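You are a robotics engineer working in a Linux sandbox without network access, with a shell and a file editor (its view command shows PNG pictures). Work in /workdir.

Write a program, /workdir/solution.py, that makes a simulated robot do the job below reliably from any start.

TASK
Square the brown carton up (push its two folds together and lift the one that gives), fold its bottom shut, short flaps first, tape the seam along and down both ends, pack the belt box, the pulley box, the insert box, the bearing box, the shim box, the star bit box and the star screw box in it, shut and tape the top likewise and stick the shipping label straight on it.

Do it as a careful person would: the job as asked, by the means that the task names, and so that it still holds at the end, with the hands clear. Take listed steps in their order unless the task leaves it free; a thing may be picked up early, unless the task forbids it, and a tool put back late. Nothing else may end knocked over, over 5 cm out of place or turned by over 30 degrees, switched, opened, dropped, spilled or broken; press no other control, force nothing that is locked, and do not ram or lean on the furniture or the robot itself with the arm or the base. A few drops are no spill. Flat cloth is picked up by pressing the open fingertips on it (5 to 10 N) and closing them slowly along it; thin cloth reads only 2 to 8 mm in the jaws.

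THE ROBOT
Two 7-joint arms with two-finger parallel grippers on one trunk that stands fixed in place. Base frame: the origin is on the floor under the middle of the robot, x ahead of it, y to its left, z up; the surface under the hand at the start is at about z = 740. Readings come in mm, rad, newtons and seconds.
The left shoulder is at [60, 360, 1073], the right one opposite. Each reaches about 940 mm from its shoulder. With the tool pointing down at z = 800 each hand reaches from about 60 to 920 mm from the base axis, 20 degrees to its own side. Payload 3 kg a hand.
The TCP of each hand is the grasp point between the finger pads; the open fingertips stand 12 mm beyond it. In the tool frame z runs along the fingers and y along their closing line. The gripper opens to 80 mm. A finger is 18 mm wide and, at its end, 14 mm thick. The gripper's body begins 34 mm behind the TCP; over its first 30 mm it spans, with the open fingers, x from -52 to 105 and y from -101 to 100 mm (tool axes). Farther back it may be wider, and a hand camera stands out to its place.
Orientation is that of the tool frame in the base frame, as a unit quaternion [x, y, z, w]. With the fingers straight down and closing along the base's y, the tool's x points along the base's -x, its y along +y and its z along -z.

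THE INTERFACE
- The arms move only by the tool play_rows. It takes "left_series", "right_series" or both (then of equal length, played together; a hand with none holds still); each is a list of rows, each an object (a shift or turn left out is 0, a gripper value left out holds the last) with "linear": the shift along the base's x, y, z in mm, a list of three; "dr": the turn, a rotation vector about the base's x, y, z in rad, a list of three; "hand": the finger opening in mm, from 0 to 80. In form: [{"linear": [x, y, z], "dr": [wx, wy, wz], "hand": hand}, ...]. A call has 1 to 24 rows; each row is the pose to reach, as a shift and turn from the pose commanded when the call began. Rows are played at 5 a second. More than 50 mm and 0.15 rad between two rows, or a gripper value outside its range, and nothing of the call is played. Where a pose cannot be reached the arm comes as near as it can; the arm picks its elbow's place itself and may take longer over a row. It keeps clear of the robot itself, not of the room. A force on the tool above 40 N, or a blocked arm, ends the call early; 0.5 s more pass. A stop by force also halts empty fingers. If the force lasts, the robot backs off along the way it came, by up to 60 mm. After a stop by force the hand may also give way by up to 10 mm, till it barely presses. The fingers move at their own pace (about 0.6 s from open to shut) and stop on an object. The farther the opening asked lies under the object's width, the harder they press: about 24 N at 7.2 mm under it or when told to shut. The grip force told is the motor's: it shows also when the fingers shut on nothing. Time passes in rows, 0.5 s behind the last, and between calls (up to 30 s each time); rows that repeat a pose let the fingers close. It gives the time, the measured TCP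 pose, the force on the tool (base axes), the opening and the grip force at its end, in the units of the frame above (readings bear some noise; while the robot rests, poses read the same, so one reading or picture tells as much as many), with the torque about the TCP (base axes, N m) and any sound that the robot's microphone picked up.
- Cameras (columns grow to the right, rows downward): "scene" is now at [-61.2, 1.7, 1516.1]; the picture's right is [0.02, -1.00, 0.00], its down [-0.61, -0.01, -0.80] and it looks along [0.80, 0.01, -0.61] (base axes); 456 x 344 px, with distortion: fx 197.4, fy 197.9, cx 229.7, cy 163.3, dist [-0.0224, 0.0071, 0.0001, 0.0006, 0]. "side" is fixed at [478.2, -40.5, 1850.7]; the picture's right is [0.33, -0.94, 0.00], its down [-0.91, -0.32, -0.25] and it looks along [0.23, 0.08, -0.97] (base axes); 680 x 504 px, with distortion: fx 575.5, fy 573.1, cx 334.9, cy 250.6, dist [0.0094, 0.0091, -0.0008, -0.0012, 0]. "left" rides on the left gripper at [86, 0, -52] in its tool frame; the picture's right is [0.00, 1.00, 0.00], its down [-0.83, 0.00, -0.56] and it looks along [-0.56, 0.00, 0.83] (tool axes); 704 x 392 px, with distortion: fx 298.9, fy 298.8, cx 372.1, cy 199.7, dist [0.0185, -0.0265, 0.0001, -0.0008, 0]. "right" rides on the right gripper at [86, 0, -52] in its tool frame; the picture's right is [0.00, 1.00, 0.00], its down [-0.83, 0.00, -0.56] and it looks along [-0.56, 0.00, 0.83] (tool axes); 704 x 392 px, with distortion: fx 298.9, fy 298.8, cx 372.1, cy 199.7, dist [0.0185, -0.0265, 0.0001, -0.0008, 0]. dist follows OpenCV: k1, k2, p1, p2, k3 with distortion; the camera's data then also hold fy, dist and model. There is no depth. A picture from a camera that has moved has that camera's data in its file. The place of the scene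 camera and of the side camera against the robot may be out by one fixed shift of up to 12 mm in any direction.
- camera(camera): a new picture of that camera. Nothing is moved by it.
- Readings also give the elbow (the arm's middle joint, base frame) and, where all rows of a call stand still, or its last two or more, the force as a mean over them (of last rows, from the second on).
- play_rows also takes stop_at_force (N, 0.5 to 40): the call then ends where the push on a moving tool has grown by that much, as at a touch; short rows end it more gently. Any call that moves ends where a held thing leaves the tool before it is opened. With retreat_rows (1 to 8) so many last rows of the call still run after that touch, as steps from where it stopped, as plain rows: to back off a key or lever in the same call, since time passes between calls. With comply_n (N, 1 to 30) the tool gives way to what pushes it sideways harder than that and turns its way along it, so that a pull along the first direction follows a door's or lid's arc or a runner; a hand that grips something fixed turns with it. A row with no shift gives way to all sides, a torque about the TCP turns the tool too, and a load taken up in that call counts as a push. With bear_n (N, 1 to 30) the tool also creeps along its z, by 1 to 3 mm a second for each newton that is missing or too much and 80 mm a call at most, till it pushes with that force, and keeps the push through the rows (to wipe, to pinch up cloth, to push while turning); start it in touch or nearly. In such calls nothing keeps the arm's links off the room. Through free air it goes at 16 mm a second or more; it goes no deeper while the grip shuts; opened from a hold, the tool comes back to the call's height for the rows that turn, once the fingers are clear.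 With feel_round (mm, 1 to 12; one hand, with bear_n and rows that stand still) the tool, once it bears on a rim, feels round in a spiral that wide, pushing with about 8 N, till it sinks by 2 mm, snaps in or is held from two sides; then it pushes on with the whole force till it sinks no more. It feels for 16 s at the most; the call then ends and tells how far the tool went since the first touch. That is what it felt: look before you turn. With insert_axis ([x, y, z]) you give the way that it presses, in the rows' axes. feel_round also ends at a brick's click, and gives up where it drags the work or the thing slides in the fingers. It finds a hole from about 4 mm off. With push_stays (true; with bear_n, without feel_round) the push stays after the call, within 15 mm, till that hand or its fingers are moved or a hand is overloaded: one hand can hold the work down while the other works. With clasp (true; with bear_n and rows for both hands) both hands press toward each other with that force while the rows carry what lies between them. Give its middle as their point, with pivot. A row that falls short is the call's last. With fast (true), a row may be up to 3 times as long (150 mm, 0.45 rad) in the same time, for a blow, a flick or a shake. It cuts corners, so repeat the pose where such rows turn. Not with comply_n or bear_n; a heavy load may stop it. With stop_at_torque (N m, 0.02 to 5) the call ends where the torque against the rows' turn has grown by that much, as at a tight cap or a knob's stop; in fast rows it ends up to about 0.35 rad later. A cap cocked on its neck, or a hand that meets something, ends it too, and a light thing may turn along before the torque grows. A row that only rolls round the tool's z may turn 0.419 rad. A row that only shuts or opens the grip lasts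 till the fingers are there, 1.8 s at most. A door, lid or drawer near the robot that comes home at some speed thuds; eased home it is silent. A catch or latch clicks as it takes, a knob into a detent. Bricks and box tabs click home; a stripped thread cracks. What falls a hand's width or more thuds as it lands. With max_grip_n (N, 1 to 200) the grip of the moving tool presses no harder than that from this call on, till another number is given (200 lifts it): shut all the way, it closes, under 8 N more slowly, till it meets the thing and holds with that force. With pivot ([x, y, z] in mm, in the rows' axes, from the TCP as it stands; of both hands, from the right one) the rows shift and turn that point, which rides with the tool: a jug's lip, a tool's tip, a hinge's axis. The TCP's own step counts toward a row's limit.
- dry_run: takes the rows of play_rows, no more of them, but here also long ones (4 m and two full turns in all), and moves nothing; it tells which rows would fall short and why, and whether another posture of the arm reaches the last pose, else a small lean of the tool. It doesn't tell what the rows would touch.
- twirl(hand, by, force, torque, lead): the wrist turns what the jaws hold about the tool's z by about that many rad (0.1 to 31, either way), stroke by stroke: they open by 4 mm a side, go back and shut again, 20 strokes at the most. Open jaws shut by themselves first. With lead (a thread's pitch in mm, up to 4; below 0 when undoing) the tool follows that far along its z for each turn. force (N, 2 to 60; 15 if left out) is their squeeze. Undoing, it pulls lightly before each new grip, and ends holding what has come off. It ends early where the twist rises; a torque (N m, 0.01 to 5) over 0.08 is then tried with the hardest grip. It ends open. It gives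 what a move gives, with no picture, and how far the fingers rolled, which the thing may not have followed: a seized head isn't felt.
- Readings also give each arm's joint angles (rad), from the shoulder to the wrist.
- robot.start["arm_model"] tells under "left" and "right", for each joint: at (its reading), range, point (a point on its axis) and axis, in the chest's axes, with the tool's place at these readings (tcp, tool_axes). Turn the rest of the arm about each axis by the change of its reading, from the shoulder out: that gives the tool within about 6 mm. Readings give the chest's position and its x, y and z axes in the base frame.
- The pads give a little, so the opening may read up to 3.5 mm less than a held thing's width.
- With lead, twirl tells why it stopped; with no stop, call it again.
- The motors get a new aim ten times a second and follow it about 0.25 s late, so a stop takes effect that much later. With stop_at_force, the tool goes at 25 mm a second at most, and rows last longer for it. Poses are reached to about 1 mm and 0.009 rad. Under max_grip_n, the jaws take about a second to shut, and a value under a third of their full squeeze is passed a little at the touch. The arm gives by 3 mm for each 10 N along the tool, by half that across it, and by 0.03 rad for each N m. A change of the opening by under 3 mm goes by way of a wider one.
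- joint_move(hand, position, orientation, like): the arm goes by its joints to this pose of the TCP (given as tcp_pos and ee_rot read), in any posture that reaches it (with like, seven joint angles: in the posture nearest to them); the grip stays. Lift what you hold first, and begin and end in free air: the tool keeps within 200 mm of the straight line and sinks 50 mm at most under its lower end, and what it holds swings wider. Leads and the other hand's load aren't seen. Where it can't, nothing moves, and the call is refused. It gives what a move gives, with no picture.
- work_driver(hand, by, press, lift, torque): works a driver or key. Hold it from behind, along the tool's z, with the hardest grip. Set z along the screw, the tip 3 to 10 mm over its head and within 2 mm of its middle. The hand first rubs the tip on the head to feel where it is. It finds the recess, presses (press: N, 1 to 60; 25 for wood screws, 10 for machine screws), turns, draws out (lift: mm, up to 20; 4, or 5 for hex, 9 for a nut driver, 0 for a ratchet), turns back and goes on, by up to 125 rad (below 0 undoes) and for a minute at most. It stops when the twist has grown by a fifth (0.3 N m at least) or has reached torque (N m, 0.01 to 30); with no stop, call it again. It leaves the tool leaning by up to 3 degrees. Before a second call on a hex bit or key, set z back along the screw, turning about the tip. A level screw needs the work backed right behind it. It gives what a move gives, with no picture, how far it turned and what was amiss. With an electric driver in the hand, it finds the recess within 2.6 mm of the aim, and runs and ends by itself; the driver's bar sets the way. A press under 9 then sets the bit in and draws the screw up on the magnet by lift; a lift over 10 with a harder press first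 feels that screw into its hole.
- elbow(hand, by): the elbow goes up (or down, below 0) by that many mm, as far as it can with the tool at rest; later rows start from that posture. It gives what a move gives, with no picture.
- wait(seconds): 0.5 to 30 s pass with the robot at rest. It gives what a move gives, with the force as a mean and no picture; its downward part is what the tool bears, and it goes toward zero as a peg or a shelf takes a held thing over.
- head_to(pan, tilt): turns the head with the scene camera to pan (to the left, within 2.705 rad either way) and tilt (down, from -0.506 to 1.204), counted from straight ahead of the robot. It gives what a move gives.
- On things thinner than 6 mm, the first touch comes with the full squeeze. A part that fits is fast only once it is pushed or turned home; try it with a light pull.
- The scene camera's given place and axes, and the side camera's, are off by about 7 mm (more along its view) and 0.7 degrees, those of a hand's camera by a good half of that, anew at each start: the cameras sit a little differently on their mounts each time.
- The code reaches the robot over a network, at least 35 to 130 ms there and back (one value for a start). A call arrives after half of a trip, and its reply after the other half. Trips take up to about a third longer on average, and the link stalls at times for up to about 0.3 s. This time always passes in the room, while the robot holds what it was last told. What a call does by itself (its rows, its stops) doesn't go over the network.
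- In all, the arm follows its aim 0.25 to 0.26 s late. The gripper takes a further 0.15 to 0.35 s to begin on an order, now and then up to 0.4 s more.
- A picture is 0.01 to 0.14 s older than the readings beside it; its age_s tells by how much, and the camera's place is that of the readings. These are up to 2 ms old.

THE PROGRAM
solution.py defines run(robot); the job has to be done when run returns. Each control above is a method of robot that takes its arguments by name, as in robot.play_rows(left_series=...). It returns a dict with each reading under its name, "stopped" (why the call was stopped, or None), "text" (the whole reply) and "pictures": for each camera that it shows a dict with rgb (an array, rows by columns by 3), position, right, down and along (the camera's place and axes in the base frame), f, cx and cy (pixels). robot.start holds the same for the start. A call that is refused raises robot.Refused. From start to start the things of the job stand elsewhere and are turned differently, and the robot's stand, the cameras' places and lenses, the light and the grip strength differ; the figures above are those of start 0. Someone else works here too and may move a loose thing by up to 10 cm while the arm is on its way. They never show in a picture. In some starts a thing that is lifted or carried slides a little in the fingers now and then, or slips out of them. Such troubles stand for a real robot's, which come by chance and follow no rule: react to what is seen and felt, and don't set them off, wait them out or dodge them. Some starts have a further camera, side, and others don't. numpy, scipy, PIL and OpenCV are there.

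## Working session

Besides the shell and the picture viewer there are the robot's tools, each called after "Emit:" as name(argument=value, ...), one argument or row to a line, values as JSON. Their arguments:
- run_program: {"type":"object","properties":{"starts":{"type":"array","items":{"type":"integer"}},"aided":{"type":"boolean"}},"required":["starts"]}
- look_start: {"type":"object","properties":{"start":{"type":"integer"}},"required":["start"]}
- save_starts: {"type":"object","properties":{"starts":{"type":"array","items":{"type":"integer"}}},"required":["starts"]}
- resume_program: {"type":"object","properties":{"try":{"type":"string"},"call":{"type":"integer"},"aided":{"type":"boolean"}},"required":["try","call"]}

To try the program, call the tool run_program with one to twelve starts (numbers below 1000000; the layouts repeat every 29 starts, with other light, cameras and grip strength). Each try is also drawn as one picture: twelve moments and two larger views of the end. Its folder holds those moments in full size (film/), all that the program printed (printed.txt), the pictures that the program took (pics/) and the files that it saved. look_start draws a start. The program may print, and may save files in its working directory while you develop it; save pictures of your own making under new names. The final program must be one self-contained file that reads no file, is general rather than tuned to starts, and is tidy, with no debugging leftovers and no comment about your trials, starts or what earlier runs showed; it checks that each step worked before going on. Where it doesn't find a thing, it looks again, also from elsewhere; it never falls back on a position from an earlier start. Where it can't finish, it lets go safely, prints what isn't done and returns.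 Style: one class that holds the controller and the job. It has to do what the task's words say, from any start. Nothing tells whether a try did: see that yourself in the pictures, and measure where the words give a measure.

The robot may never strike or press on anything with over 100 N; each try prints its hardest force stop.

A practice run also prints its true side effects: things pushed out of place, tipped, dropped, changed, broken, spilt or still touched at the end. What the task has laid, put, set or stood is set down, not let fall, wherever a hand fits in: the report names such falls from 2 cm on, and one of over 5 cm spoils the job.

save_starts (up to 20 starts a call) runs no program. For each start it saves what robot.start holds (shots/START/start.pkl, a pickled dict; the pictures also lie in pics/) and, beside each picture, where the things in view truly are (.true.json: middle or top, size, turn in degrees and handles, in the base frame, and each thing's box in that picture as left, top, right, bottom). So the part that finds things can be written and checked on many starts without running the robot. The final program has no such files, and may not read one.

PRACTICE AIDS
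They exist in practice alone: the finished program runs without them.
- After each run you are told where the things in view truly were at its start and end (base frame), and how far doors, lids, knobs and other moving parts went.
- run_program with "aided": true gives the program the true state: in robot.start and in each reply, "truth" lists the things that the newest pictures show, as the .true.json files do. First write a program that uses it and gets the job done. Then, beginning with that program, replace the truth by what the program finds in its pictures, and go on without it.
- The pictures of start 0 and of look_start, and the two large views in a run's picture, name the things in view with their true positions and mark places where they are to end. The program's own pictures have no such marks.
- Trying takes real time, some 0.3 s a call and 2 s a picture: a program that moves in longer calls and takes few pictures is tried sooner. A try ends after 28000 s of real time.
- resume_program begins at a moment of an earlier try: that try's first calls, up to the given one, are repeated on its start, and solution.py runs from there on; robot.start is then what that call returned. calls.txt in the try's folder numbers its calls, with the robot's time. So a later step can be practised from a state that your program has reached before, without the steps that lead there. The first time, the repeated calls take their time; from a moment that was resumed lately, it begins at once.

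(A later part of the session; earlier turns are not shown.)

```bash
            missing = force - self.force(hand)[2]
            if abs(missing) < 2:
                return
            self.go(hand, shifted(self.aim[hand], -Z * np.clip(0.45 * missing, -4, 5)))
        self.require(missing < force / 2, "the %s hand found nothing to press on" % hand)

    def rise(self, *hands, height=TRAVEL):
        self.move(**{hand: [shifted(self.aim[hand], Z * max(height - self.aim[hand][0][2], 0))] for hand in hands})

    @staticmethod
    def require(condition, complaint):
        if not condition:
            raise RuntimeError(complaint)

    # ----- vision -----

    def look(self, hand):
        """A hand camera's picture, undistorted and white-balanced on the table, with the fingers masked."""
        self.wait()
        picture = self.robot.camera(camera=hand)["pictures"][hand]
        return self.develop(picture, hand, self.pose(hand), self.gap(hand))

    def develop(self, picture, hand, pose, gap):
        lens = np.array([[picture["f"], 0, picture["cx"]], [0, picture.get("fy", picture["f"]), picture["cy"]], [0, 0, 1]])
        bend = np.array(picture.get("dist", np.zeros(5)), float)
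        rgb = cv2.undistort(picture["rgb"].astype(np.float32), lens, bend)
        view = {"hand": HANDS.index(hand), "origin": np.array(picture["position"]), "lens": lens,
                "axes": np.c_[picture["right"], picture["down"], picture["along"]]}
        fingers = [np.r_[cuboid(*pose, (-11, 11), side * (gap / 2 + np.array([-2, 17])), (-10, 13)),
                         cuboid(*pose, (-13, 13), side * (gap / 2 + np.array([-2, 32])), (-40, -22))] for side in (1, -1)]
        hidden = silhouette(self.project(view, np.array(fingers)), rgb.shape[:2]) | (rgb.max(axis=2) < 1)
        view["free"] = cv2.erode(1 - hidden.astype(np.float32), np.ones((9, 9)), borderValue=0)
        spots = self.project(view, np.mgrid[570:930:10, -500:560:10, TABLE:TABLE + 1].reshape(3, 1, -1).transpose(1, 2, 0))
        seen = sample(rgb, spots)[0][sample(view["free"], spots)[0] > 0.99] + 1
        chroma = np.log(seen / seen[:, 1:2])
        tint, tolerance = (self.tint[hand], 0.06) if hand in self.tint else (np.zeros(3), 0.2)
        grey = np.abs(chroma - tint).max(axis=1) < tolerance
        self.require(grey.sum() > 20, "the %s camera does not see the table" % hand)
        white = np.median(seen[grey], axis=0)
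        self.tint.setdefault(hand, np.log(white / white[1]))
        view["hsv"] = cv2.cvtColor(cv2.GaussianBlur(rgb, (0, 0), 0.6) / white.astype(np.float32), cv2.COLOR_RGB2HSV)
        view["hsv"][..., 0] = wrap(view["hsv"][..., 0], 120)
        return view

    def camera_pose(self, view, mounts=None):
        mount = (self.mounts if mounts is None else mounts)[view["hand"]]
        return view["origin"] + view["axes"] @ mount[:3], view["axes"] @ Rotation.from_rotvec(np.radians(mount[3:])).as_matrix()

    def project(self, view, points, mounts=None):
        origin, axes = self.camera_pose(view, mounts)
        local = (points - origin) @ axes
        return local[..., :2] / np.maximum(local[..., 2:], 10) * np.diag(view["lens"])[:2] + view["lens"][:2, 2]

    def on_level(self, view, pixels, height):
        origin, axes = self.camera_pose(view)
        rays = np.c_[pixels, np.ones(len(pixels))] @ np.linalg.inv(view["lens"]).T @ axes.T
        return origin + rays * (height - origin[2]) / np.minimum(rays[:, 2:], -0.05)

    def search(self, views, maps, shape, values, steps):
        """Shifts a model's values, in ever smaller steps, till its silhouettes cover most of its colour."""
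        gains = [((likeness - 0.5) * view["free"])[::2, ::2] for view, likeness in zip(views, maps)]

        def score(trial):
            bodies = shape(trial)
            return sum(cv2.sumElems(gain * silhouette(self.project(view, bodies) / 2, gain.shape))[0]
                       for view, gain in zip(views, gains))

        values, best = np.array(values, float), score(values)
        for scale in (1, 0.5, 0.25, 0.125):
            changes = [sign * scale * change for change in np.diag(steps) if change.any() for sign in (1, -1)]
            for _ in range(8):
                start = best
                for change in changes:
                    result = score(values + change)
                    if result > best + 1:
                        values, best = values + change, result
                if best == start:
                    break
        return values

    def fit(self, views, maps, shape, values, spread, calibrate=False):
        """Fits a model's silhouettes to the edges of its colour; gives its values and the share of edge that matches.

        With calibrate, the seats of the cameras on the hands are fitted along with it."""
        count = len(values)
        guess = np.r_[values, self.mounts.ravel()]
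        spread = np.r_[spread, np.tile([3, 3, 3, 0.4, 0.4, 0.4], 2) * calibrate]
        basis = np.diag(spread)[spread > 0]
        state = np.zeros(len(basis))

        def outlines(trial):
            full = guess + trial @ basis
            bodies = shape(full[:count])
            return [self.project(view, bodies, full[count:].reshape(2, 6)) for view in views]

        def misses(trial):
            parts = []
            for outline, mark in zip(outlines(trial), marks):
                if mark:
                    ends, shares, normals, targets, _ = mark
                    first, last = outline.reshape(-1, 2)[ends.T]
                    parts.append(np.sum((first + shares * (last - first) - targets) * normals, axis=1))
            return np.concatenate(parts)

        for reach in (10, 6, 4, 3, 3):
            marks = [edge_marks(*each, reach) for each in zip(views, maps, outlines(state))]
            if not any(marks):
                return np.array(values, float), 0.0
            clear = np.concatenate([mark[4] for mark in marks if mark])
            miss = misses(state)
            slopes = np.array([(misses(state + nudge) - miss) / 0.01 for nudge in 0.01 * np.eye(len(state))]).T
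            change = np.zeros(len(state))
            for _ in range(5):
                weighted = slopes.T * clear / (1 + ((miss + slopes @ change) / (0.25 * reach)) ** 2) / 4
                change = -np.linalg.solve(weighted @ slopes + np.eye(len(state)), weighted @ miss + state)
            state += change
        full = guess + state @ basis
        self.mounts = full[count:].reshape(2, 6)
        return full[:count], np.sum(clear & (np.abs(misses(state)) < 2)) / max(len(clear), 25)

    def patches(self, view, likeness, height, size):
        """x, y and yaw of the patches of a colour that measure about size when they lie at this height."""
        mask = cv2.morphologyEx((likeness * view["free"] > 0.5).astype(np.uint8), cv2.MORPH_OPEN, np.ones((3, 3)))
        for contour in cv2.findContours(mask, cv2.RETR_EXTERNAL, cv2.CHAIN_APPROX_SIMPLE)[0]:
            (x, y), sides, yaw = cv2.minAreaRect(self.on_level(view, contour[:, 0], height)[:, :2].astype(np.float32))
            spare = np.sort(sides) - np.sort(size)
            if 530 < x < 1000 and abs(y) < 650 and np.all(spare > -0.4 * np.sort(size)) and np.all(spare < 50):
                yield x, y, yaw if sides[0] > sides[1] else yaw + 90

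    def spot(self, views, colour, shape, height, size, turns):
        """The best match to a model anywhere on the table: its x, y and yaw, or None."""
        maps = [colour_map(view, colour) for view in views]
        best, needed = None, 0.6
        for view, likeness in zip(views, maps):
            for x, y, yaw in self.patches(view, likeness, height, size):
                for turn in turns:
                    values = self.search(views, maps, shape, (x, y, yaw + turn), (8, 8, 16))
                    values, match = self.fit(views, maps, shape, values, (10, 10, 10))
                    if match > needed:
                        best, needed = values, match
        return best

    def seek(self, hand, stands, what, find):
        """Looks from one stand after the other till find makes the thing out."""
        for stand in stands:
            self.go(hand, stand)
            found = find([self.look(hand)])
            if found is not None:
                return found
        raise RuntimeError("the %s was not found" % what)

    def match_lying(self, views, calibrate=False):
        maps = [colour_map(view, "card") for view in views]
        if self.lying is None:
            grid = np.mgrid[400:1000:5, -500:600:5, TABLE + 10:TABLE + 11][..., 0].transpose(1, 2, 0)
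            votes = sum(sample((likeness - 0.5) * view["free"], self.project(view, grid)) for view, likeness in zip(views, maps))
            mask = cv2.morphologyEx((votes > 0).astype(np.uint8), cv2.MORPH_OPEN, np.ones((13, 13)))
            contours = cv2.findContours(mask, cv2.RETR_EXTERNAL, cv2.CHAIN_APPROX_NONE)[0]
            self.require(contours, "the flat carton was not found")
            outline = max(contours, key=cv2.contourArea)[:, 0]
            (x, y), sides, yaw = cv2.minAreaRect(grid[outline[:, 1], outline[:, 0], :2].astype(np.float32))
            yaw = wrap(yaw if sides[0] > sides[1] else yaw + 90, -90, 180)
            self.lying = np.array([x - HALF_SHORT * cos(yaw), y - HALF_SHORT * sin(yaw), yaw, 2])
        values = self.search(views, maps, lying_shape, self.lying, (24, 24, 8, 0 if calibrate else 8))
        self.lying, match = self.fit(views, maps, lying_shape, values, (10, 10, 5, 0.3 if calibrate else 5), calibrate)
        return match

    def standing_shape(self, values):
        centre = np.array([values[0], values[1], self.hinge - HALF_WALL + values[8]])
        return carton_shape(centre, rot(Z, values[2]), values[3], values[4:8], 0 if self.hinge == HINGE_INVERTED else 90)

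    def match_standing(self, views):
        maps = [colour_map(view, "card") for view in views]
        values = np.r_[self.centre[:2], self.yaw, 90, self.flaps, 0]
        values = self.search(views, maps, self.standing_shape, values, (24, 24, 8, 0, 0, 0, 0, 0, 0))
        values = self.search(views, maps, self.standing_shape, values, (8, 8, 4, 4, 32, 32, 32, 32, 0))
        values, match = self.fit(views, maps, self.standing_shape, values, (10, 10, 5, 3, 10, 10, 10, 10, 2))
        if match > 0.45:
            self.set_carton(*values[:3])
            self.flaps = values[4:8]
        return match

    def find_gun(self, views):
        return self.spot(views, "red", gun_shape, 780, (130, 24), (0, 180))

    def find_label(self, views):
        return self.spot(views, "white", lambda values: block_shape(values, *LABEL_SIZE, (LABEL_HEIGHT,)),
                         LABEL_HEIGHT, LABEL_SIZE, (0,))

    def find_box(self, views, colour, size):
        heights = (TABLE + size[2],) if colour == "white" else (TABLE, TABLE + size[2])
        return self.spot(views, colour, lambda values: block_shape(values, *size[:2], heights),
                         np.mean(heights), size[:2], (0, 45, 90))

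    # ----- squaring the carton up -----

    def calibrate(self):
        """Finds the flat carton and, from how it looks from several sides, how the cameras sit on the hands."""
        self.rise(*HANDS, height=1040)
        views = []
        for left, right in (((540, 130, 0), (620, -330, 45)), ((700, 230, -90), (700, -170, 90)),
                            ((740, 170, -170), (640, -250, 90)), ((620, 350, -90), (540, -40, 0)),
                            ((620, 350, -90), (740, -90, 170))):
            self.both([(np.array([x, y, 1020.0]), down(yaw), 80) for x, y, yaw in (left, right)])
            views += [self.look(hand) for hand, stand in zip(HANDS, (left, right)) if abs(stand[1]) < 240]
        self.both([(np.array([640.0, 250 * side, 1020]), down(-90 * side)) for side in (1, -1)])
        self.lying, self.mounts = None, np.zeros((2, 6))
        self.require(self.match_lying(views, calibrate=True) > 0.6, "the flat carton was not made out")

    def watch_lying(self):
        for back in (0, 60):
            centre = lying_frame(*self.lying)[0]
            self.both([(np.array([centre[0] - back, centre[1] + (170 + back) * side, 1000 + back]), down(-90 * side), 80)
                       for side in (1, -1)])
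            if self.match_lying([self.look(hand) for hand in HANDS]) > 0.5:
                return
        self.lying = None
        raise RuntimeError("the lying carton was not made out")

    def drag(self):
        """Slides the flat carton under two fingertips to where its flaps overhang the table's edge."""
        def tips(x, y, yaw, left_height, right_height):
            t = rot(Z, yaw) @ X
            return ((np.array([x, y, left_height]) - 70 * t, down(yaw), 0),
                    (np.array([x, y, right_height]) + 230 * t, down(yaw + 180), 0))

        for _ in range(4):
            self.watch_lying()
            start = self.lying[:3]
            if np.all(np.abs(start - SQUARING_SPOT) < (8, 12, 3)):
                return
            self.both(tips(*start, 850, 850), tips(*start, 775, 775))
            for hand in HANDS:
                self.require(self.go(hand, shifted(self.aim[hand], -25 * Z), step=3, touch=5), "no carton under the finger")
            heights = [self.aim[hand][0][2] - 2.5 for hand in HANDS]
            self.both(*[tips(*start + share * (SQUARING_SPOT - start), *heights) for share in np.linspace(0, 1, 6)], step=15)
            self.rise(*HANDS, height=850)
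            self.lying[:3] = SQUARING_SPOT
        raise RuntimeError("the flat carton does not slide to the table's edge")

    def lift_fold(self):
        """Pushes the two folds together and lifts the right one till the carton stays ajar."""
        x, y, yaw, skew = self.lying
        base, t = np.array([x, y, TABLE]), rot(Z, yaw) @ X
        grips = down(yaw) @ rot(Y, 6), down(yaw + 180) @ rot(Y, 10)

        def folds(squeeze, angle):
            corners = (base - (HALF_LONG - squeeze) * t + 3 * Z,
                       base + (HALF_LONG + 160 * cos(angle) - squeeze) * t + (4.4 + 160 * sin(angle)) * Z)
            return [(corner - axes @ (-FINGER_HALF_WIDTH, 0, FINGERTIP), axes, 40) for corner, axes in zip(corners, grips)]

        wide = folds(-9, skew)
        self.both(*[[(*shifted(pose, height * Z), 40) for pose in wide] for height in (100, 30)])
        self.require(not self.both(wide, step=8, touch=6), "something lies under the fingers beside the carton")
        squeeze = 8.0
        for _ in range(4):
            self.both(*[folds(squeeze, skew)] * 3, step=2)
            push = (self.force("right") - self.force("left")) @ t / 2
            squeeze += np.clip((27 - push) / 2.2, -6, 6)
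        self.require(push > 18, "the folds were not between the fingers")
        self.both(*[folds(squeeze * share, angle) for angle, share in
                    ((5, 1), (10, 1), (15, 1), (20, 0.9), (30, 0.7), (40, 0.55), (50, 0.45), (55, 0.4)) if angle > skew], step=3)
        self.wait(2)
        self.both(*[folds(squeeze * share, angle) for angle, share in ((45, 0.3), (35, 0.1), (30, -0.5), (28, -1.3))], step=3)
        self.rise(*HANDS, height=900)
        self.lying[3] = 16

    def open_carton(self):
        if self.lying is None:
            self.calibrate()
        self.drag()
        if self.lying[3] < 11:
            self.lift_fold()
            self.watch_lying()
        self.require(self.lying[3] >= 11, "the fold did not rise")

    @staticmethod
    def pinch(centre, axes, skew, bend=0.0):
        """Poses in which the hands hold the two short bottom flaps, bent out by bend."""
        t, s, up = axes.T
        side, out = t * cos(skew) + s * sin(skew), s * cos(skew) - t * sin(skew)
        poses = []
        for sign in (1, -1):
            inward = -up * cos(bend) - sign * out * sin(bend)
            position = centre + sign * (45 * side - HALF_LONG * t + BOARD / 2 * out) + (HALF_WALL - 3.5) * up - 62 * inward
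            poses.append((position, frame(inward * cos(15) + sign * side * sin(15), side)))
        return poses

    def stand_carton(self):
        """Takes the carton by its short flaps, bends its corners past square so that it stays so, and stands it bottom up."""
        centre, axes = lying_frame(*self.lying)
        grip = self.pinch(centre, axes, self.lying[3])
        self.both([(np.array([450.0, 300 * side, 980]), self.aim[hand][1], 18) for hand, side in zip(HANDS, (1, -1))])
        self.swing("left", shifted(backed(grip[0], 50), (-10, 60, 80)), (1.16, 0.79, -0.19, 2.53, -2.37, 1.67, -1.08))
        self.swing("right", shifted(backed(grip[1], 50), (-10, -60, 80)), (0.96, 0.75, -0.05, 2.5, -2.48, 1.56, 1.38))
        self.both([backed(pose, 50) for pose in grip])
        self.require(not self.both(grip, touch=5), "the fingers did not pass over the flaps")
        self.fingers(0, *HANDS)
        self.require(all(1.5 < self.gap(hand) < 6 for hand in HANDS), "the flaps are not in the fingers")
        self.holding = "carton"

        def carry(*stages):
            self.both(*[self.pinch(np.array(place, float), rot(Z, yaw) @ rot(Y, pitch) @ np.c_[-Y, Z, -X], skew, bend)
                        for place, pitch, yaw, skew, bend in stages], step=25, turn=4)
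            self.require(all(self.gap(hand) > 1.5 for hand in HANDS), "the carton slipped out of the fingers")

        carry(*[((606, 20, height), 0, 0, skew, bend) for skew, height, bend in
                ((25, 790, 0), (40, 820, 5), (60, 845, 10), (90, 850, 10), (110, 850, 5), (137, 850, 0)) if skew > self.lying[3]])
        self.wait(20)
        carry(((606, 20, 850), 0, 0, 110, 5), *[((606 + 0.6 * pitch, 20, 860 + 0.5 * pitch), pitch, 0, 90, 2) for pitch in range(0, 91, 15)])
        carry(((645, 10, 900), 90, 30, 90, 2), ((653, -21, 890), 90, 66, 90, 2), ((653, -21, 880), 90, 66, 90, 2))
        self.both([shifted(self.aim[hand], -20 * Z) for hand in HANDS], touch=3)
        self.fingers(30, *HANDS)
        self.holding = None
        self.both([shifted(self.aim[hand], (-10, 0, 60)) for hand in HANDS], step=15)
        self.both([(np.array([600.0, 250 * side, 1080]), down(-24 - 90 * side)) for side in (1, -1)])
        self.set_carton(653, -21, -24)
        self.watch()

    # ----- flaps -----

    def set_carton(self, x, y, yaw):
        self.centre, self.yaw = np.array([x, y, 0.0]), yaw
        self.t, self.s, _ = rot(Z, yaw).T

    def at(self, along, across, height):
        return self.centre + along * self.t + across * self.s + height * Z

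    def watch(self):
        """Measures the standing carton and its flaps from both sides."""
        for along, across in ((0, 155), (-60, 220)):
            self.both([(self.at(along, across * side, self.hinge + 225), down(self.yaw - 90 * side), 80) for side in (1, -1)])
            views = [self.look(hand) for hand in HANDS]
            if self.match_standing(views) > 0.45:
                return views
        raise RuntimeError("the standing carton was not made out")

    def on_flap(self, flap, angle, radius, dip, inside=False):
        """The pose of shut fingers that hold a flap at this angle from its outer face, or from its inner one."""
        inward = (self.t, -self.t, -self.s, self.s)[flap]
        half, height = (HALF_LONG, self.hinge - 3.5) if flap < 2 else (HALF_SHORT, self.hinge)
        hinge = self.at(0, 0, height) - half * inward
        push, angle = (-inward, -angle) if inside else (inward, angle)
        along, back = push * sin(angle) + Z * cos(angle), Z * sin(angle) - push * cos(angle)
        finger, flank = push * cos(dip) - Z * sin(dip), push * sin(dip) + Z * cos(dip)
        board = 0 if inside else BOARD
        if not inside and dip > 90 + angle:
            tip = hinge + FLAP * along + board * back - FINGER_HALF_WIDTH * flank + (FLAP - radius) * finger
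        else:
            tip = hinge + radius * along + board * back + FINGER_HALF_WIDTH * flank * np.clip((angle - dip) / 20, -1, 1)
        return tip - FINGERTIP * finger, frame(finger, -inward), 0

    def over_ends(self):
        """Where the hands pass between the carton's sides and its ends."""
        return ((self.at(-110, 120, self.hinge + 160), down(self.yaw - 45), 0),
                (self.at(90, -120, self.hinge + 160), down(self.yaw + 135), 0))

    def spread_long_flaps(self, limit, seconds):
        def flaps(*angles):
            return [self.on_flap(flap, angle, 62, 90, inside=True) for flap, angle in zip((2, 3), angles)]

        start = np.maximum(self.flaps[2:], 0) + 8
        left, right = flaps(*start)
        self.both(((*shifted(left, 80 * Z + 40 * self.s), 0), (*shifted(right, 80 * Z - 40 * self.s), 0)),
                  (shifted(left, 40 * Z), shifted(right, 40 * Z)))
        self.require(not self.both((left, right), touch=4), "the fingers did not get inside the long flaps")
        self.both(*[flaps(*angles) for angles in np.linspace(start, (-limit, -limit), 8)], step=8)
        self.wait(seconds)
        self.both(*[flaps(back - limit, back - limit) for back in (20, 40, 50)], step=15)
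        self.rise(*HANDS, height=self.hinge + 150)
        self.flaps[2:] = -0.5 * limit

    def spread_short_flaps(self):
        def flaps(near, far):
            return (self.on_flap(0, near, 62, np.interp(near, (-40, 8), (90, 96)), inside=True),
                    self.on_flap(1, far, 62, np.interp(far, (-40, 12), (76, 92)), inside=True))

        start = flaps(*np.maximum(self.flaps[:2], 0) + 12)
        self.both(self.over_ends(), [shifted(pose, 50 * Z) for pose in start])
        self.require(not self.both(start, touch=4), "the fingers did not get inside the short flaps")
        self.both(*[flaps(-near, -far) for near, far in
                    ((0, 0), (15, 14), (30, 24), (45, 30), (60, 34), (75, 37), (90, 39), (100, 40))], step=8)
        self.wait(10)
        self.both(flaps(-80, -25), flaps(-60, -10), flaps(-45, 0), step=15)
        self.both([shifted(self.aim[hand], 80 * Z) for hand in HANDS], self.over_ends())
        self.flaps[:2] = -59, -19

    def fold_short_flaps(self):
        def flaps(near, far):
            return (self.on_flap(0, near, 58, np.interp(near, (-75, -20, 20, 100), (62, 72, 82, 70))),
                    self.on_flap(1, far, 58, np.interp(far, (-30, 0, 100), (104, 96, 70))))

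        start = np.minimum(self.flaps[:2], 0) - (16, 11)
        near, far = flaps(*start)
        self.both(self.over_ends(), (backed(near, 90), shifted(far, 60 * Z)), (near, far))
        self.both(*[flaps(*angles) for angles in np.linspace(start, (100, 100), 12)], step=8)
        self.wait(10)
        self.both(*[flaps(angle, angle) for angle in (80, 60, 40, 30)], step=15)
        self.both([shifted(self.aim[hand], 70 * Z) for hand in HANDS], self.over_ends())
        self.flaps[:2] = 55

    def fold_long_flaps(self):
        """The right hand keeps the short flaps down till the left flap lies on them; then both are creased."""
        def flap(index, angle):
            return self.on_flap(index, angle, np.interp(angle, (0, 60, 95), (58, 46, 41)),
                                np.interp(angle, (-40, 0, 20, 40, 75), (66, 72, 70, 64, 58)))

        def fold(hand, index, end):
            start = min(self.flaps[index], 0) - 20
            self.go(hand, (*backed(flap(index, start), 105), 0), flap(index, start))
            self.go(hand, *[flap(index, angle) for angle in np.linspace(start, end, 9)], step=8)

        def keeper(height):
            return self.at(0, -50, self.hinge + height), down(self.yaw + 90), 80

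        self.both(((self.at(0, 260, self.hinge + 150), down(self.yaw - 90), 0), keeper(130)))
        self.go("right", keeper(70))
        self.go("right", keeper(6), step=8)
        fold("left", 2, 88)
        self.go("left", flap(2, 75))
        self.go("right", keeper(120))
        fold("right", 3, 75)
        self.both((flap(2, 95), flap(3, 95)), step=8)
        self.wait(10)
        self.both(*[(flap(2, angle), flap(3, angle)) for angle in (70, 45, 25)], step=20)
        self.both([shifted(self.aim[hand], (-20, 60 * side, 100)) for hand, side in zip(HANDS, (1, -1))])
        self.flaps[:] = 80, 80, 50, 50

    def shut_short_flaps(self):
        self.watch()
        if max(self.flaps[2:]) > -8:
            self.spread_long_flaps(45, 0.5)
            self.watch()
        self.fold_short_flaps()
        self.watch()
        self.require(min(self.flaps[:2]) > 20, "a short flap did not stay folded")

    def shut_long_flaps(self):
        self.fold_long_flaps()
        self.watch()
        self.require(min(self.flaps) > 20, "a flap did not stay folded")

    def open_top(self):
        """Bends the top flaps outward, so that the hand can reach in."""
        self.watch()
        if self.flaps[0] > -35:
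            self.spread_short_flaps()
            self.watch()
        if max(self.flaps[2:]) > -35:
            self.spread_long_flaps(90, 8)
            self.watch()
        self.require(max(self.flaps[[0, 2, 3]]) < -30, "the top flaps did not stay open")

    # ----- tape -----

    def take_gun(self):
        stands = [(np.array(place, float), down(yaw, 20), 70) for place, yaw in
                  (((640, -270, 1000), 0), ((600, -380, 1050), 20), ((620, -200, 1080), -20))]
        self.go("right", (np.array([620.0, -280, TRAVEL]), down(40)))
        x, y, yaw = self.seek("right", stands, "tape gun", self.find_gun)
        axes = down(wrap(yaw), 10)
        grip = np.array([x + 44 * cos(yaw), y + 44 * sin(yaw), 768.0]), axes
        self.go("right", shifted(grip, 150 * Z), shifted(grip, 40 * Z))
        self.require(not self.go("right", grip, touch=5), "the fingers did not pass round the gun's handle")
        self.fingers(0, "right")
        self.require(19 < self.gap("right") < 25, "the gun's handle is not in the fingers")
        self.holding, self.gun_rest = "gun", grip
        self.go("right", shifted(grip, 250 * Z))

    def return_gun(self):
        self.go("right", (np.array([660.0, -280, 1060]), down(self.yaw)), shifted(self.gun_rest, 130 * Z), shifted(self.gun_rest, 17 * Z))
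        self.go("right", shifted(self.gun_rest, -3 * Z), step=4, touch=4)
        self.fingers(60, "right")
        self.holding = None
        self.rise("right")

    def gun_pose(self, spot, lean):
        """The pose that puts the roller at spot (along the seam, over the shut face), the handle leaning by lean."""
        axis, side = self.t * cos(lean) - Z * sin(lean), self.t * sin(lean) + Z * cos(lean)
        position = self.at(spot[0], 0, self.face + spot[1]) - (188 + self.gun_extra) * axis + 33 * side
        return position, np.c_[-axis, side, np.cross(side, axis)] @ rot(Y, 10)

    def roll(self, spot, facing, lean, force):
        """Rolls on to spot, where the carton faces that way, and corrects the path till the roller bears with this force."""
        normal = np.array([cos(facing), sin(facing)])
        lever = np.array([sin(lean + 10), cos(lean + 10)])
        give = (0.42 * np.eye(2) + 1.05 * np.outer(lever, lever)) @ normal
        for _ in range(8):
            self.go("right", *[self.gun_pose(spot + self.roller_shift - give * force, lean)] * 3, step=6, turn=4)
            if "snap" in self.reading["text"]:
                return
            felt = (self.force("right") - self.gun_load) @ np.c_[self.t, Z]
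            excess = felt @ normal - force
            caught = felt @ (normal[1], -normal[0]) - 0.15 * abs(felt @ normal) > 2.5
            self.roller_shift += normal * (3 if caught else np.clip(0.8 * excess * (normal @ give), -3, 4))
            self.require(np.abs(self.roller_shift).max() < 20, "the roller lost the carton")
            if -0.45 * force < excess < 4 and not caught:
                return

    def hold_down(self, along, across, push, tilt, force, opening):
        """Presses the left fingertips on the shut face, the hand leaning away from push."""
        finger = push * sin(tilt) - Z * cos(tilt)

        def tips(height):
            return self.at(along, across, self.face + height) - FINGERTIP * finger, frame(finger, -push)

        return tips

    def tape_seam(self):
        """Draws tape up the far end, along the seam and down the near end while the left hand keeps the flaps flat."""
        def corner(end, facing):
            return np.array([end * 110.5 + 15 * cos(facing), -3 + 15 * sin(facing)])

        seam = self.hold_down(-20, 0, self.t, 30, 0, 0)
        self.go("left", (*seam(105), 70), seam(55))
        self.go("left", seam(12), (*seam(9), 30), seam(0), step=6)
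        self.press("left", 15)
        self.gun_extra, self.roller_shift = 4.0, np.array([12.0, 0.0])
        self.go("right", (np.array([690, -280, self.face + 150]), down(self.yaw - 40)),
                self.gun_pose((165, 45), 85), self.gun_pose((142, -44), 105))
        self.wait(0.6)
        self.gun_load = self.force("right")
        for height in (-44, -44, -25, -8):
            self.roll((125.5, height), 0, 105, 6.5)
        for facing, lean, force in ((20, 104, 5.5), (45, 102, 5), (70, 99, 5), (90, 96, 6)):
            self.roll(corner(1, facing), facing, lean, force)
        for along, force in ((100, 9), (80, 12), (55, 12)):
            self.roll((along, 12), 90, 90, force)
        self.gun_extra += self.roller_shift[1]
        self.roller_shift[1] = 0

        side = self.hold_down(0, 64, -self.s, 35, 0, 0)
        self.go("left", seam(30), shifted(seam(55), 100 * self.s - 40 * self.t), (*shifted(side(50), 56 * self.s), 80), side(20))
        self.go("left", side(-1), step=5)
        self.press("left", 15)
        for along, lean, force in ((10, 86, 12), (-40, 80, 12), (-80, 74, 12), (-100, 68, 9), (-110.5, 62, 8)):
            self.roll((along, 12), 90, lean, force)
        for facing, lean in ((112, 54), (135, 45), (158, 36), (180, 30)):
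            self.roller_shift[1] = max(self.roller_shift[1], -3)
            self.roll(corner(-1, facing), facing, lean, 6.5)
        self.roller_shift[1] = 0
        for height in (-14, -29, -44):
            self.roll((-125.5, height), 180, 30, 6.5)
        for lean in (37, 43, 49, 55):
            self.roll((-125.5, -44), 180, lean, 5)
            if "snap" in self.reading["text"]:
                break
        self.go("right", *[self.gun_pose(self.roller_shift + spot, lean) for spot in ((-140, -44), (-175, -34))], step=6)
        self.go("left", shifted(self.aim["left"], (0, 40, 60)), shifted(self.aim["left"], (0, 80, 160)))
        self.go("right", self.gun_pose((-170, 120), 80))

    def seal(self):
        self.take_gun()
        self.tape_seam()
        self.return_gun()
        self.flaps[:] = 90
        self.watch()
        self.require(min(self.flaps[2:]) > 75, "the tape does not hold the flaps")

    # ----- turning over -----

    def clasp(self, centre, axes, tilt, gap):
        """Poses in which the open fingertips of both hands lie on the long walls."""
        _, s, up = axes.T
        poses = []
        for out in (s, -s):
            finger, flank = -out * cos(tilt) - up * sin(tilt), up * cos(tilt) - out * sin(tilt)
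            tip = centre + out * (HALF_SHORT + BOARD + gap) + FINGER_HALF_WIDTH * np.sign(tilt) * (up - flank)
            poses.append((tip - FINGERTIP * finger, frame(finger, -flank), 80))
        return poses

    def squeeze(self):
        line = self.pose("left")[0] - self.pose("right")[0]
        return (self.force("left") - self.force("right")) @ line / np.linalg.norm(line) / 2

    def turn_over(self):
        centre, axes = self.at(0, 0, self.face - 75), rot(Z, self.yaw)
        wide = self.clasp(centre, axes, 35, 30)
        self.both([shifted(pose, 130 * Z) for pose in wide], wide)
        for gap in range(2, -13, -2):
            self.both(*[self.clasp(centre, axes, 35, gap)] * 3, step=8)
            if self.squeeze() > 8:
                break
        self.require(self.squeeze() > 8, "the carton is not between the hands")
        self.holding = "clasped carton"

        def carry(*stages, step=25):
            poses = [self.clasp(np.array(place, float), rot(Z, yaw) @ rot(Y, pitch), tilt, gap) for place, yaw, pitch, tilt in stages]
            self.both(*poses, poses[-1], poses[-1], step=step)
            self.require(self.squeeze() > 3, "the carton slipped from between the hands")

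        carry((centre + 30 * Z, self.yaw, 0, 35), ((650, -10, 930), -12, 0, 18), ((610, 0, 950), 0, 0, 0))
        carry(*[((610, 0, 950), 0, pitch, 0) for pitch in (45, 90, 135, 180)])
        carry(((650, -10, 900), -10, 180, -12), ((660, -10, 830), -17, 180, -20))
        carry(((660, -10, TABLE + 75), -17, 180, -20), step=4)
        self.set_carton(660, -10, -17)
        self.both([shifted(self.aim[hand], 25 * side * self.s) for hand, side in zip(HANDS, (1, -1))], step=8)
        self.holding = None
        self.both([shifted(self.aim[hand], (-40, 60 * side, 200)) for hand, side in zip(HANDS, (1, -1))])
        self.hinge, self.face, self.flaps = HINGE_UPRIGHT, FACE_UPRIGHT, np.zeros(4)
        self.watch()

    # ----- packing -----

    @staticmethod
    def box_grip(place, size, offset, tilt, depth):
        """The easiest grip on a box that the left arm reaches: pose, tilt and the width between the fingers."""
        choices = []
        for quarter in range(4):
            yaw, width = wrap(place[2] + 90 * quarter, -90), size[1 - quarter % 2]
            for more, lean in ((0, 0), (0, 8), (0, -8), (8, 0)):
                axes = down(yaw) @ rot(X, lean) @ rot(Y, tilt + more)
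                position = np.array([place[0], place[1], TABLE + size[2] - depth]) - offset * down(yaw)[:, 0]
                reach = np.linalg.norm(position - WRIST * axes[:, 2] - LEFT_SHOULDER)
                if -215 < yaw < 30 and width <= 72:
                    cost = width + abs(lean) + more + abs(yaw + 90) / 20 + 10 * max(reach - WRIST_REACH, 0)
                    choices.append((cost, (position, axes), tilt + more, width))
        return min(choices, key=lambda choice: choice[0])[1:]

    def pack(self, name, colour, size, across, tilt, depth):
        side = int(np.sign(across))
        stands = [(np.array(place, float), down(yaw, lean), 80) for place, yaw, lean in
                  (((740, 340, 1030), -90, 25), ((640, 400, 1000), 0, 10), ((700, 200, 1080), -90, 20))]
        place = self.seek("left", stands, name, lambda views: self.find_box(views, colour, size))
        for _ in range(3):
            grip, _, width = self.box_grip(place, size, abs(across) - 30, tilt, depth)
            seen = self.seek("left", [(*shifted(grip, 110 * Z), 80)] + stands, name, lambda views: self.find_box(views, colour, size))
            place, moved = seen, np.linalg.norm(seen[:2] - place[:2])
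            if moved < 15:
                break
        grip, tilt, width = self.box_grip(place, size, abs(across) - 30, tilt, depth)
        self.go("left", (*shifted(grip, 100 * Z), min(width + 20, 80)), shifted(grip, 35 * Z))
        self.require(not self.go("left", grip, touch=5), "the fingers did not pass round the " + name)
        self.fingers(0, "left")
        self.require(abs(self.gap("left") - width + 1) < 4, "the %s is not in the fingers" % name)
        self.holding = name

        def inside(height):
            return self.at(0, 30 * side, height), down(self.yaw - 90 * side, tilt)

        midway = np.array([630.0, 150, 990]), down(-90 if side > 0 else -30, tilt)
        level = self.stacks[side] + size[2] - depth
        self.go("left", shifted(grip, (-20, 0, 200)), midway, inside(980), inside(900))
        self.require(not self.go("left", inside(level + 15), touch=3), "the %s met something on its way in" % name)
        self.go("left", inside(level - 5), step=3, touch=2)
        self.require(abs(self.gap("left") - width + 1) < 4, "the %s slipped out of the fingers" % name)
        self.fingers(min(width + 16, 80), "left")
        self.holding = None
        self.stacks[side] += size[2]
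        self.go("left", inside(980), midway)

    # ----- label -----

    def stick_label(self):
        """Takes the label by its overhanging end and lays it, far end first, along the right flap."""
        stands = [(np.array(place, float), down(yaw, 20), 54) for place, yaw in
                  (((760, -350, 1030), 90), ((680, -400, 1030), 0), ((640, -300, 1100), 0))]
        x, y, yaw = self.seek("right", stands, "shipping label", self.find_label)
        ahead, left, _ = rot(Z, wrap(yaw, 0, 180)).T
        finger = ahead * cos(38) - Z * sin(38)
        grip = np.array([x, y, LABEL_HEIGHT + 1]) - 19 * ahead - 33 * finger, frame(finger, -left)
        self.go("right", (grip[0] - 120 * ahead + 165 * Z, down(wrap(yaw, 0, 180) + 90), 54),
                shifted(grip, 65 * Z - 80 * ahead), shifted(grip, -40 * ahead))
        self.go("right", grip, step=8)
        self.fingers(0, "right")
        self.holding = "label"
        self.go("right", shifted(grip, 85 * Z - 50 * ahead), step=8)
        self.require(self.gap("right") > 0.15, "the label is not in the fingers")

        def laying(dip, height):
            finger = self.t * cos(dip) - Z * sin(dip)
            return self.at(52 - np.sqrt(76 ** 2 - height ** 2), -38, self.face + 3 + height) - 33 * finger, frame(finger, -self.s)

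        self.go("right", (np.array([660.0, -250, 1000]), grip[1]), shifted(laying(35, 54), 50 * Z))
        side = self.hold_down(30, 66, -self.s, 50, 0, 0)
        self.go("left", (*shifted(side(120), 150 * self.s), 60), side(33))
        self.go("left", side(8), step=5)
        self.press("left", 12)
        self.go("right", *[laying(*stage) for stage in ((35, 54), (38, 45), (45, 35), (52, 22), (60, 10), (65, 2))], step=4, turn=3)
        self.fingers(16, "right")
        self.holding = None
        self.go("right", shifted(backed(self.aim["right"], 50), -15 * self.t), step=5)
        self.go("left", shifted(self.aim["left"], 60 * Z + 40 * self.s), shifted(self.aim["left"], 160 * Z + 100 * self.s))
        for along in (38, 0, -38):
            tips = self.at(along, -38, self.face + FINGERTIP), down(self.yaw + 90)
            self.go("right", (*shifted(tips, 30 * Z), 0), shifted(tips, 2 * Z))
            self.press("right", 8)
            self.go("right", shifted(tips, 30 * Z))
        self.rise("right", height=1000)
        self.watch()

    # ----- the job -----

    def let_go(self):
        """Sets down whatever is held and lifts the hands clear."""
        if self.holding == "gun":
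            self.return_gun()
        self.holding = None
        self.both([backed(self.aim[hand], 30) for hand in HANDS])
        self.rise(*HANDS)

    def steps(self):
        shut = [("short flaps", self.shut_short_flaps), ("long flaps", self.shut_long_flaps), ("tape", self.seal)]
        return ([("opening the flat carton", self.open_carton), ("squaring the carton up", self.stand_carton)]
                + [("the bottom's " + name, step) for name, step in shut]
                + [("turning the carton over", self.turn_over), ("opening the top", self.open_top)]
                + [("packing the " + box[0], lambda box=box: self.pack(*box)) for box in BOXES]
                + [("the top's " + name, step) for name, step in shut]
                + [("the label", self.stick_label)])

    def work(self):
        steps = self.steps()
        for index, (_, step) in enumerate(steps):
            try:
                step()
            except (RuntimeError, self.robot.Refused) as error:
                self.let_go()
                print("Stopped because %s. Not done: %s." % (error, ", ".join(name for name, _ in steps[index:])))
                return
        print("The carton is packed, taped and labelled.")


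def run(robot):
    Packer(robot).work()
E
cat > dev/tail.py <<'E'


# ---------------- development tail ----------------
import pickle, time, traceback
np.set_printoptions(precision=1, suppress=True, linewidth=200)
class Proxy:
    def __init__(s, r): s.r = r; s.start = r.start; s.Refused = r.Refused; s.n = 0; s.truth = {}; s.last = None; s.log = open('log.txt', 'w')
    def __getattr__(s, k):
        def f(**a):
            o = getattr(s.r, k)(**a); s.n += 1
            if k == 'camera':
                s.last = o['pictures'][a['camera']]; s.truth.update({t['name']: t for t in o.get('truth', [])}); s.now = {t['name']: t for t in o.get('truth', [])}
            else:
                ex = [l for l in o['text'].split('\n') if not l.startswith(('t:', 'left_', 'right_', 'chest', 'head', 'left joints', 'right joints', 'stops so far', 'hardest press'))]
                import inspect
                fr = [x for x in inspect.stack(0) if x.function not in ('f', 'play', 'move', 'go', 'both', 'fingers', 'wait', 'rise', 'carry', 'swing')][0]
                s.log.write('%d %s:%d t%.0f ' % (s.n + BASE, fr.function, fr.lineno, o['t']) + ' | '.join('%s F%s g%.1f' % (np.array(o[h + '_tcp_pos']), np.array(o.get(h + '_mean force', o[h + '_contact_force'])), o[h + '_finger_gap']) for h in HANDS) + ' %s\n' % (ex or '')); s.log.flush()
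                ex = [l for l in ex if not l.startswith(('heard: rip', 'heard: snap')) and not ('stop_at_force' in a and l.startswith('stopped'))]
                if ex: print('  #%d %s:%d' % (s.n + BASE, fr.function, fr.lineno), str(ex)[:260])
            return o
        return f
class Dev(Packer):
    k = 0
    def look(s, hand):
        v = super().look(hand); s.k += 1; v['k'] = s.k
        pickle.dump(dict(picture=s.robot.last, hand=hand, pose=s.pose(hand), gap=s.gap(hand), truth=s.robot.now, tint=s.tint, mounts=s.mounts, stage=s.stage,
                         state=dict(lying=s.lying, centre=s.centre, yaw=s.yaw, flaps=s.flaps.copy(), hinge=s.hinge, face=s.face)), open('v%03d.pkl' % s.k, 'wb'))
        return v
    def true(s):
        if not s.robot.truth: return {}
        s.robot.truth = {}
        s.robot.camera(camera='side'); return s.robot.truth
    def say(s, *a):
        if VERBOSE: print(*a)
        print(*a, file=s.robot.log)
    def match_lying(s, views, calibrate=False):
        m = super().match_lying(views, calibrate); T = s.true(); k = T.get('brown carton inside'); e = ''
        if k:
            w = T.get('brown carton left wall') or T.get('brown carton right wall'); c = T.get('brown carton')
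            p = c['centre'][:2] if c else np.array(k['top'][:2]) + 45 * np.array([-sin(k['yaw']), cos(k['yaw'])])
            tr = np.r_[p, k['yaw'], w['now']]; e = 'err %s' % (s.lying - tr)
            if USE_TRUTH: s.lying = tr; m = 1 + m
        s.say('  lying v%d' % views[-1]['k'], s.lying, e, 'm%.2f' % m, s.mounts.ravel() if calibrate else ''); return m
    def match_standing(s, views):
        m = super().match_standing(views); T = s.true(); k = T.get('brown carton inside'); e = ''
        if k:
            end = 'bottom' if s.hinge == HINGE_INVERTED else 'top'
            fl = [T.get('brown carton %s %s flap' % (n, end), {}).get('now', np.nan) for n in (('left', 'right', 'back', 'front') if end == 'bottom' else ('right', 'left', 'back', 'front'))]
            tr = np.r_[k['top'][:2], wrap(k['yaw'], -10, 180)]; e = 'err %s true %s' % (np.r_[s.centre[:2], s.yaw] - tr, np.array(fl))
            if USE_TRUTH: s.set_carton(*tr); s.flaps = np.where(np.isnan(fl), s.flaps, fl); m = 1 + m
        s.say('  stand v%d' % views[-1]['k'], np.r_[s.centre[:2], s.yaw], s.flaps, e, 'm%.2f' % m); return m
    def cmp(s, name, r, views, conv, period):
        k = s.robot.truth.get(name); e = ''
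        if k:
            tr = conv(k); e = 'err %s' % (None if r is None else np.r_[r[:2] - tr[:2], wrap(r[2] - tr[2], 0, period)])
            if USE_TRUTH: r = tr
        s.say('  %s v%d' % (name, views[-1]['k']), r, e); return r
    def find_gun(s, views):
        return s.cmp('red tape gun', super().find_gun(views), views, lambda k: np.r_[np.array(k['centre'][:2]) + (rot(Z, k['yaw'] - 2) @ (-93, -21, 0))[:2], k['yaw']], 360)
    def find_label(s, views):
        return s.cmp('shipping label', super().find_label(views), views, lambda k: np.r_[k['centre'][:2], k['yaw'] + 90], 180)
    def find_box(s, views, colour, size, *a):
        return s.cmp([b[0] for b in BOXES if b[1] == colour][0], super().find_box(views, colour, size, *a), views, lambda k: np.r_[k['centre'][:2], k['yaw']], 90 if size[0] == size[1] else 180)
    def steps(s):
        def wrapped(i, name, step):
            def f():
                s.stage = i; st = {k: v for k, v in vars(s).items() if k not in ('robot', 'reading')}
                pickle.dump(st, open('state%02d.pkl' % i, 'wb'))
                print('%d@%d' % (i, s.robot.n + BASE), end='\n' if VERBOSE else ' '); print('== %d %s' % (i, name), file=s.robot.log)
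                try: step()
                except Exception as e:
                    print('FAIL', name, repr(e), [(x.name, x.lineno) for x in traceback.extract_tb(e.__traceback__)][1:], '#%d' % (s.robot.n + BASE)); raise
            return name, f
        return [wrapped(i, *x) for i, x in enumerate(super().steps()) if FIRST <= i <= LAST]
def run(robot):
    p = Dev(Proxy(robot))
    if STATE: vars(p).update(pickle.loads(STATE))
    p.work()
E
cat > dev/mk.py <<'E'
"""mk.py [truth] [quiet] [first=RUN:STEP] [last=N] [final] [extra=file]"""
import sys,glob,pickle,re
a=dict((x.split('=')+[1])[:2] for x in sys.argv[1:])
src=open('/workdir/dev/main.py').read()
if 'final' not in a:
    st=b''; first=0; base=0
    if 'first' in a:
        r,first=map(int,a['first'].split(':')); d=glob.glob('/workdir/runs/%03d_*'%r)[0]
        st=open(d+'/state%02d.pkl'%first,'rb').read()
        base=int(re.search(r'(?<!\d)%d@(\d+)'%first,open(d+'/printed.txt').read()).group(1)); print('resume',d.split('/')[-1],base)
    src+='\nUSE_TRUTH=%s; VERBOSE=%s; FIRST=%d; LAST=%d; BASE=%d; STATE=%r\n'%('truth' in a,'quiet' not in a,first,int(a.get('last',99)),base,st)+open('/workdir/dev/tail.py').read()
    if 'extra' in a: src+=open(a['extra']).read()
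open('/workdir/solution.py','w').write(src); compile(src,'s','exec')
E
python3 dev/mk.py truth; python3 - <<'E'
import sys; sys.path.insert(0,'/workdir/dev')
from main import *
import lib
print(np.allclose(down(-90)@rot(Y,6), lib.rotv(lib.X,-6)@lib.ydown(-90)), np.allclose(down(90)@rot(Y,10), lib.rotv(lib.X,10)@lib.ydown(90)))
c=np.array([606,20,850.]); a=Packer.pinch(c,np.c_[-Y,Z,-X],60,10); b=lib.pinch(c,np.c_[-Y,X,Z],60,10)
print([np.allclose(a[i][j],b[i][j]) for i in (0,1) for j in (0,1)])
E
cat runs/056_start5/calls.txt | tail -3
```

```text
False False
[True, True, True, True]
569 922.4 s play_rows
570 922.4 s camera
571 922.5 s camera
```

```bash
cd /workdir; sed -i 's/grips = down(yaw) @ rot(Y, 6), down(yaw + 180) @ rot(Y, 10)/grips = down(yaw, -6), down(yaw + 180, -10)/' dev/main.py; python3 dev/mk.py truth
```

```text
(no output)
```

Emit:
run_program(
  starts=[0],
  aided=true,
)

```text
start 0: the program crashed; ended at 152 s after 73 calls; force stops 0; side effects: none; picture: runs/057_start0/film.png
truly, at the start (base frame, mm): brown carton middle [679.0, 139.0, 742.0], turned -76.0 degrees; belt box middle [710.0, 320.0, 754.0], turned -92.0 degrees; brown carton inside top [635.0, 128.0, 823.0], turned -76.0 degrees; pulley box middle [809.0, 323.0, 755.0], turned -88.0 degrees; insert box middle [632.0, 320.0, 751.0], turned -75.0 degrees; bearing box middle [608.0, 424.0, 754.0], turned -93.0 degrees; shim box middle [876.0, 266.0, 750.0], turned -94.0 degrees; star bit box middle [792.0, 470.0, 750.0], turned -62.0 degrees; star screw box middle [713.0, 413.0, 751.0], turned -67.0 degrees; shipping label middle [810.0, -419.0, 815.0], turned -85.0 degrees; brown carton back bottom flap middle [629.0, -38.0, 751.0], turned to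 0.0 degrees (shut 90.0, open 0.0); brown carton back wall middle [718.0, -16.0, 751.0], turned to 178.0 degrees (shut 90.0, open 0.0); brown carton left bottom flap middle [586.0, 147.0, 748.0], turned to 0.0 degrees (shut 90.0, open 0.0); brown carton front bottom flap middle [590.0, 117.0, 742.0], turned to 0.0 degrees (shut 90.0, open 0.0); brown carton left wall middle [671.0, 169.0, 748.0], turned to 2.0 degrees (shut 90.0, open 0.0); red tape gun middle [744.0, -241.0, 769.0], turned 2.0 degrees
truly, at the end (base frame, mm): brown carton middle [621.0, -93.0, 871.0], turned -23.0 degrees; belt box middle [710.0, 320.0, 754.0], turned -92.0 degrees; brown carton inside top [653.0, -18.0, 916.0], turned -23.0 degrees; pulley box middle [809.0, 323.0, 755.0], turned -88.0 degrees; insert box middle [632.0, 320.0, 751.0], turned -75.0 degrees; bearing box middle [608.0, 424.0, 754.0], turned -93.0 degrees; shim box middle [876.0, 266.0, 750.0], turned -94.0 degrees; star bit box middle [792.0, 470.0, 750.0], turned -62.0 degrees; star screw box middle [713.0, 413.0, 751.0], turned -67.0 degrees; shipping label middle [810.0, -419.0, 815.0], turned -85.0 degrees; brown carton right bottom flap middle [758.0, -63.0, 959.0], turned to -1.4 degrees (shut 90.0, open 0.0); brown carton left bottom flap middle [551.0, 27.0, 959.0], turned to -1.4 degrees (shut 90.0, open 0.0); brown carton front bottom flap middle [621.0, -93.0, 963.0], turned to 0.1 degrees (shut 90.0, open 0.0); brown carton back bottom flap middle [687.0, 57.0, 963.0], turned to 0.0 degrees (shut 90.0, open 0.0); brown carton right wall middle [757.0, -62.0, 871.0], turned to 89.3 degrees (shut 90.0, open 0.0); brown carton left wall middle [551.0, 26.0, 871.0], turned to 89.3 degrees (shut 90.0, open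 0.0)
truly, parts that move: brown carton back bottom flap turns from 90 (shut) to 0 (open) degrees: 0 at the start, 0 to 0 on the way, 0 at the end; brown carton back wall turns from 90 (shut) to 0 (open) degrees: 178 at the start, 45 to 178 on the way, 90.7 at the end; brown carton left bottom flap turns from 90 (shut) to 0 (open) degrees: 0 at the start, -6.5 to 0 on the way, -1.4 at the end; brown carton front bottom flap turns from 90 (shut) to 0 (open) degrees: 0 at the start, 0 to 0.1 on the way, 0.1 at the end; brown carton left wall turns from 90 (shut) to 0 (open) degrees: 2 at the start, 2 to 135 on the way, 89.3 at the end; brown carton left top flap turns from 90 (shut) to 0 (open) degrees: 0 at the start, 0 to 0 on the way, 0 at the end; brown carton front top flap turns from 90 (shut) to 0 (open) degrees: 0 at the start, 0 to 0 on the way, 0 at the end; brown carton right bottom flap turns from 90 (shut) to 0 (open) degrees: -0 at the start, -6 to 1.9 on the way, -1.4 at the end
ts pose') [('stand_carton', 578), ('both', 248), ('move', 222), ('play', 241)] #72
  #73 let_go:961 ['right hand out of reach, approached as far as the arm can: row 1 (row 1: joint 7 at its end (1 is at the shoulder); short by 27.0 mm and 0.0 rad)']
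Traceback (most recent call last):
  File "solution.py", line 977, in work
    step()
    ~~~~^^
  File "solution.py", line 1058, in f
    try: step()
         ~~~~^^
  File "solution.py", line 578, in stand_carton
    self.both([(np.array([600.0, 250 * side, 1080]), down(-24 - 90 * side)) for side in (1, -1)])
    ~~~~~~~~~^^^^^^^^^^^^^^^^^^^^^^^^^^^^^^^^^^^^^^^^^^^^^^^^^^^^^^^^^^^^^^^^^^^^^^^^^^^^^^^^^^^^
  File "solution.py", line 248, in both
    return self.move(left=[pair[0] for pair in pairs], right=[pair[1] for pair in pairs], **options)
           ~~~~~~~~~^^^^^^^^^^^^^^^^^^^^^^^^^^^^^^^^^^^^^^^^^^^^^^^^^^^^^^^^^^^^^^^^^^^^^^^^^^^^^^^^
  File "solution.py", line 222, in move
    if self.play({hand: rows[hand][first:first + 24] for hand in rows}, touch):
       ~~~~~~~~~^^^^^^^^^^^^^^^^^^^^^^^^^^^^^^^^^^^^^^^^^^^^^^^^^^^^^^^^^^^^^^
  File "solution.py", line 241, in play
    raise RuntimeError("the %s hand did not reach its pose" % short[0])
RuntimeError: the left hand did not reach its pose

During handling of the above exception, another exception occurred:

Traceback (most recent call last):
  File "solution.py", line 1066, in run
    p.work()
    ~~~~~~^^
  File "solution.py", line 979, in work
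    self.let_go()
    ~~~~~~~~~~~^^
  File "solution.py", line 961, in let_go
    self.both([backed(self.aim[hand], 30) for hand in HANDS])
    ~~~~~~~~~^^^^^^^^^^^^^^^^^^^^^^^^^^^^^^^^^^^^^^^^^^^^^^^^
  File "solution.py", line 248, in both
    return self.move(left=[pair[0] for pair in pairs], right=[pair[1] for pair in pairs], **options)
           ~~~~~~~~~^^^^^^^^^^^^^^^^^^^^^^^^^^^^^^^^^^^^^^^^^^^^^^^^^^^^^^^^^^^^^^^^^^^^^^^^^^^^^^^^
  File "solution.py", line 222, in move
    if self.play({hand: rows[hand][first:first + 24] for hand in rows}, touch):
       ~~~~~~~~~^^^^^^^^^^^^^^^^^^^^^^^^^^^^^^^^^^^^^^^^^^^^^^^^^^^^^^^^^^^^^^
  File "solution.py", line 241, in play
    raise RuntimeError("the %s hand did not reach its pose" % short[0])
RuntimeError: the right hand did not reach its pose
```

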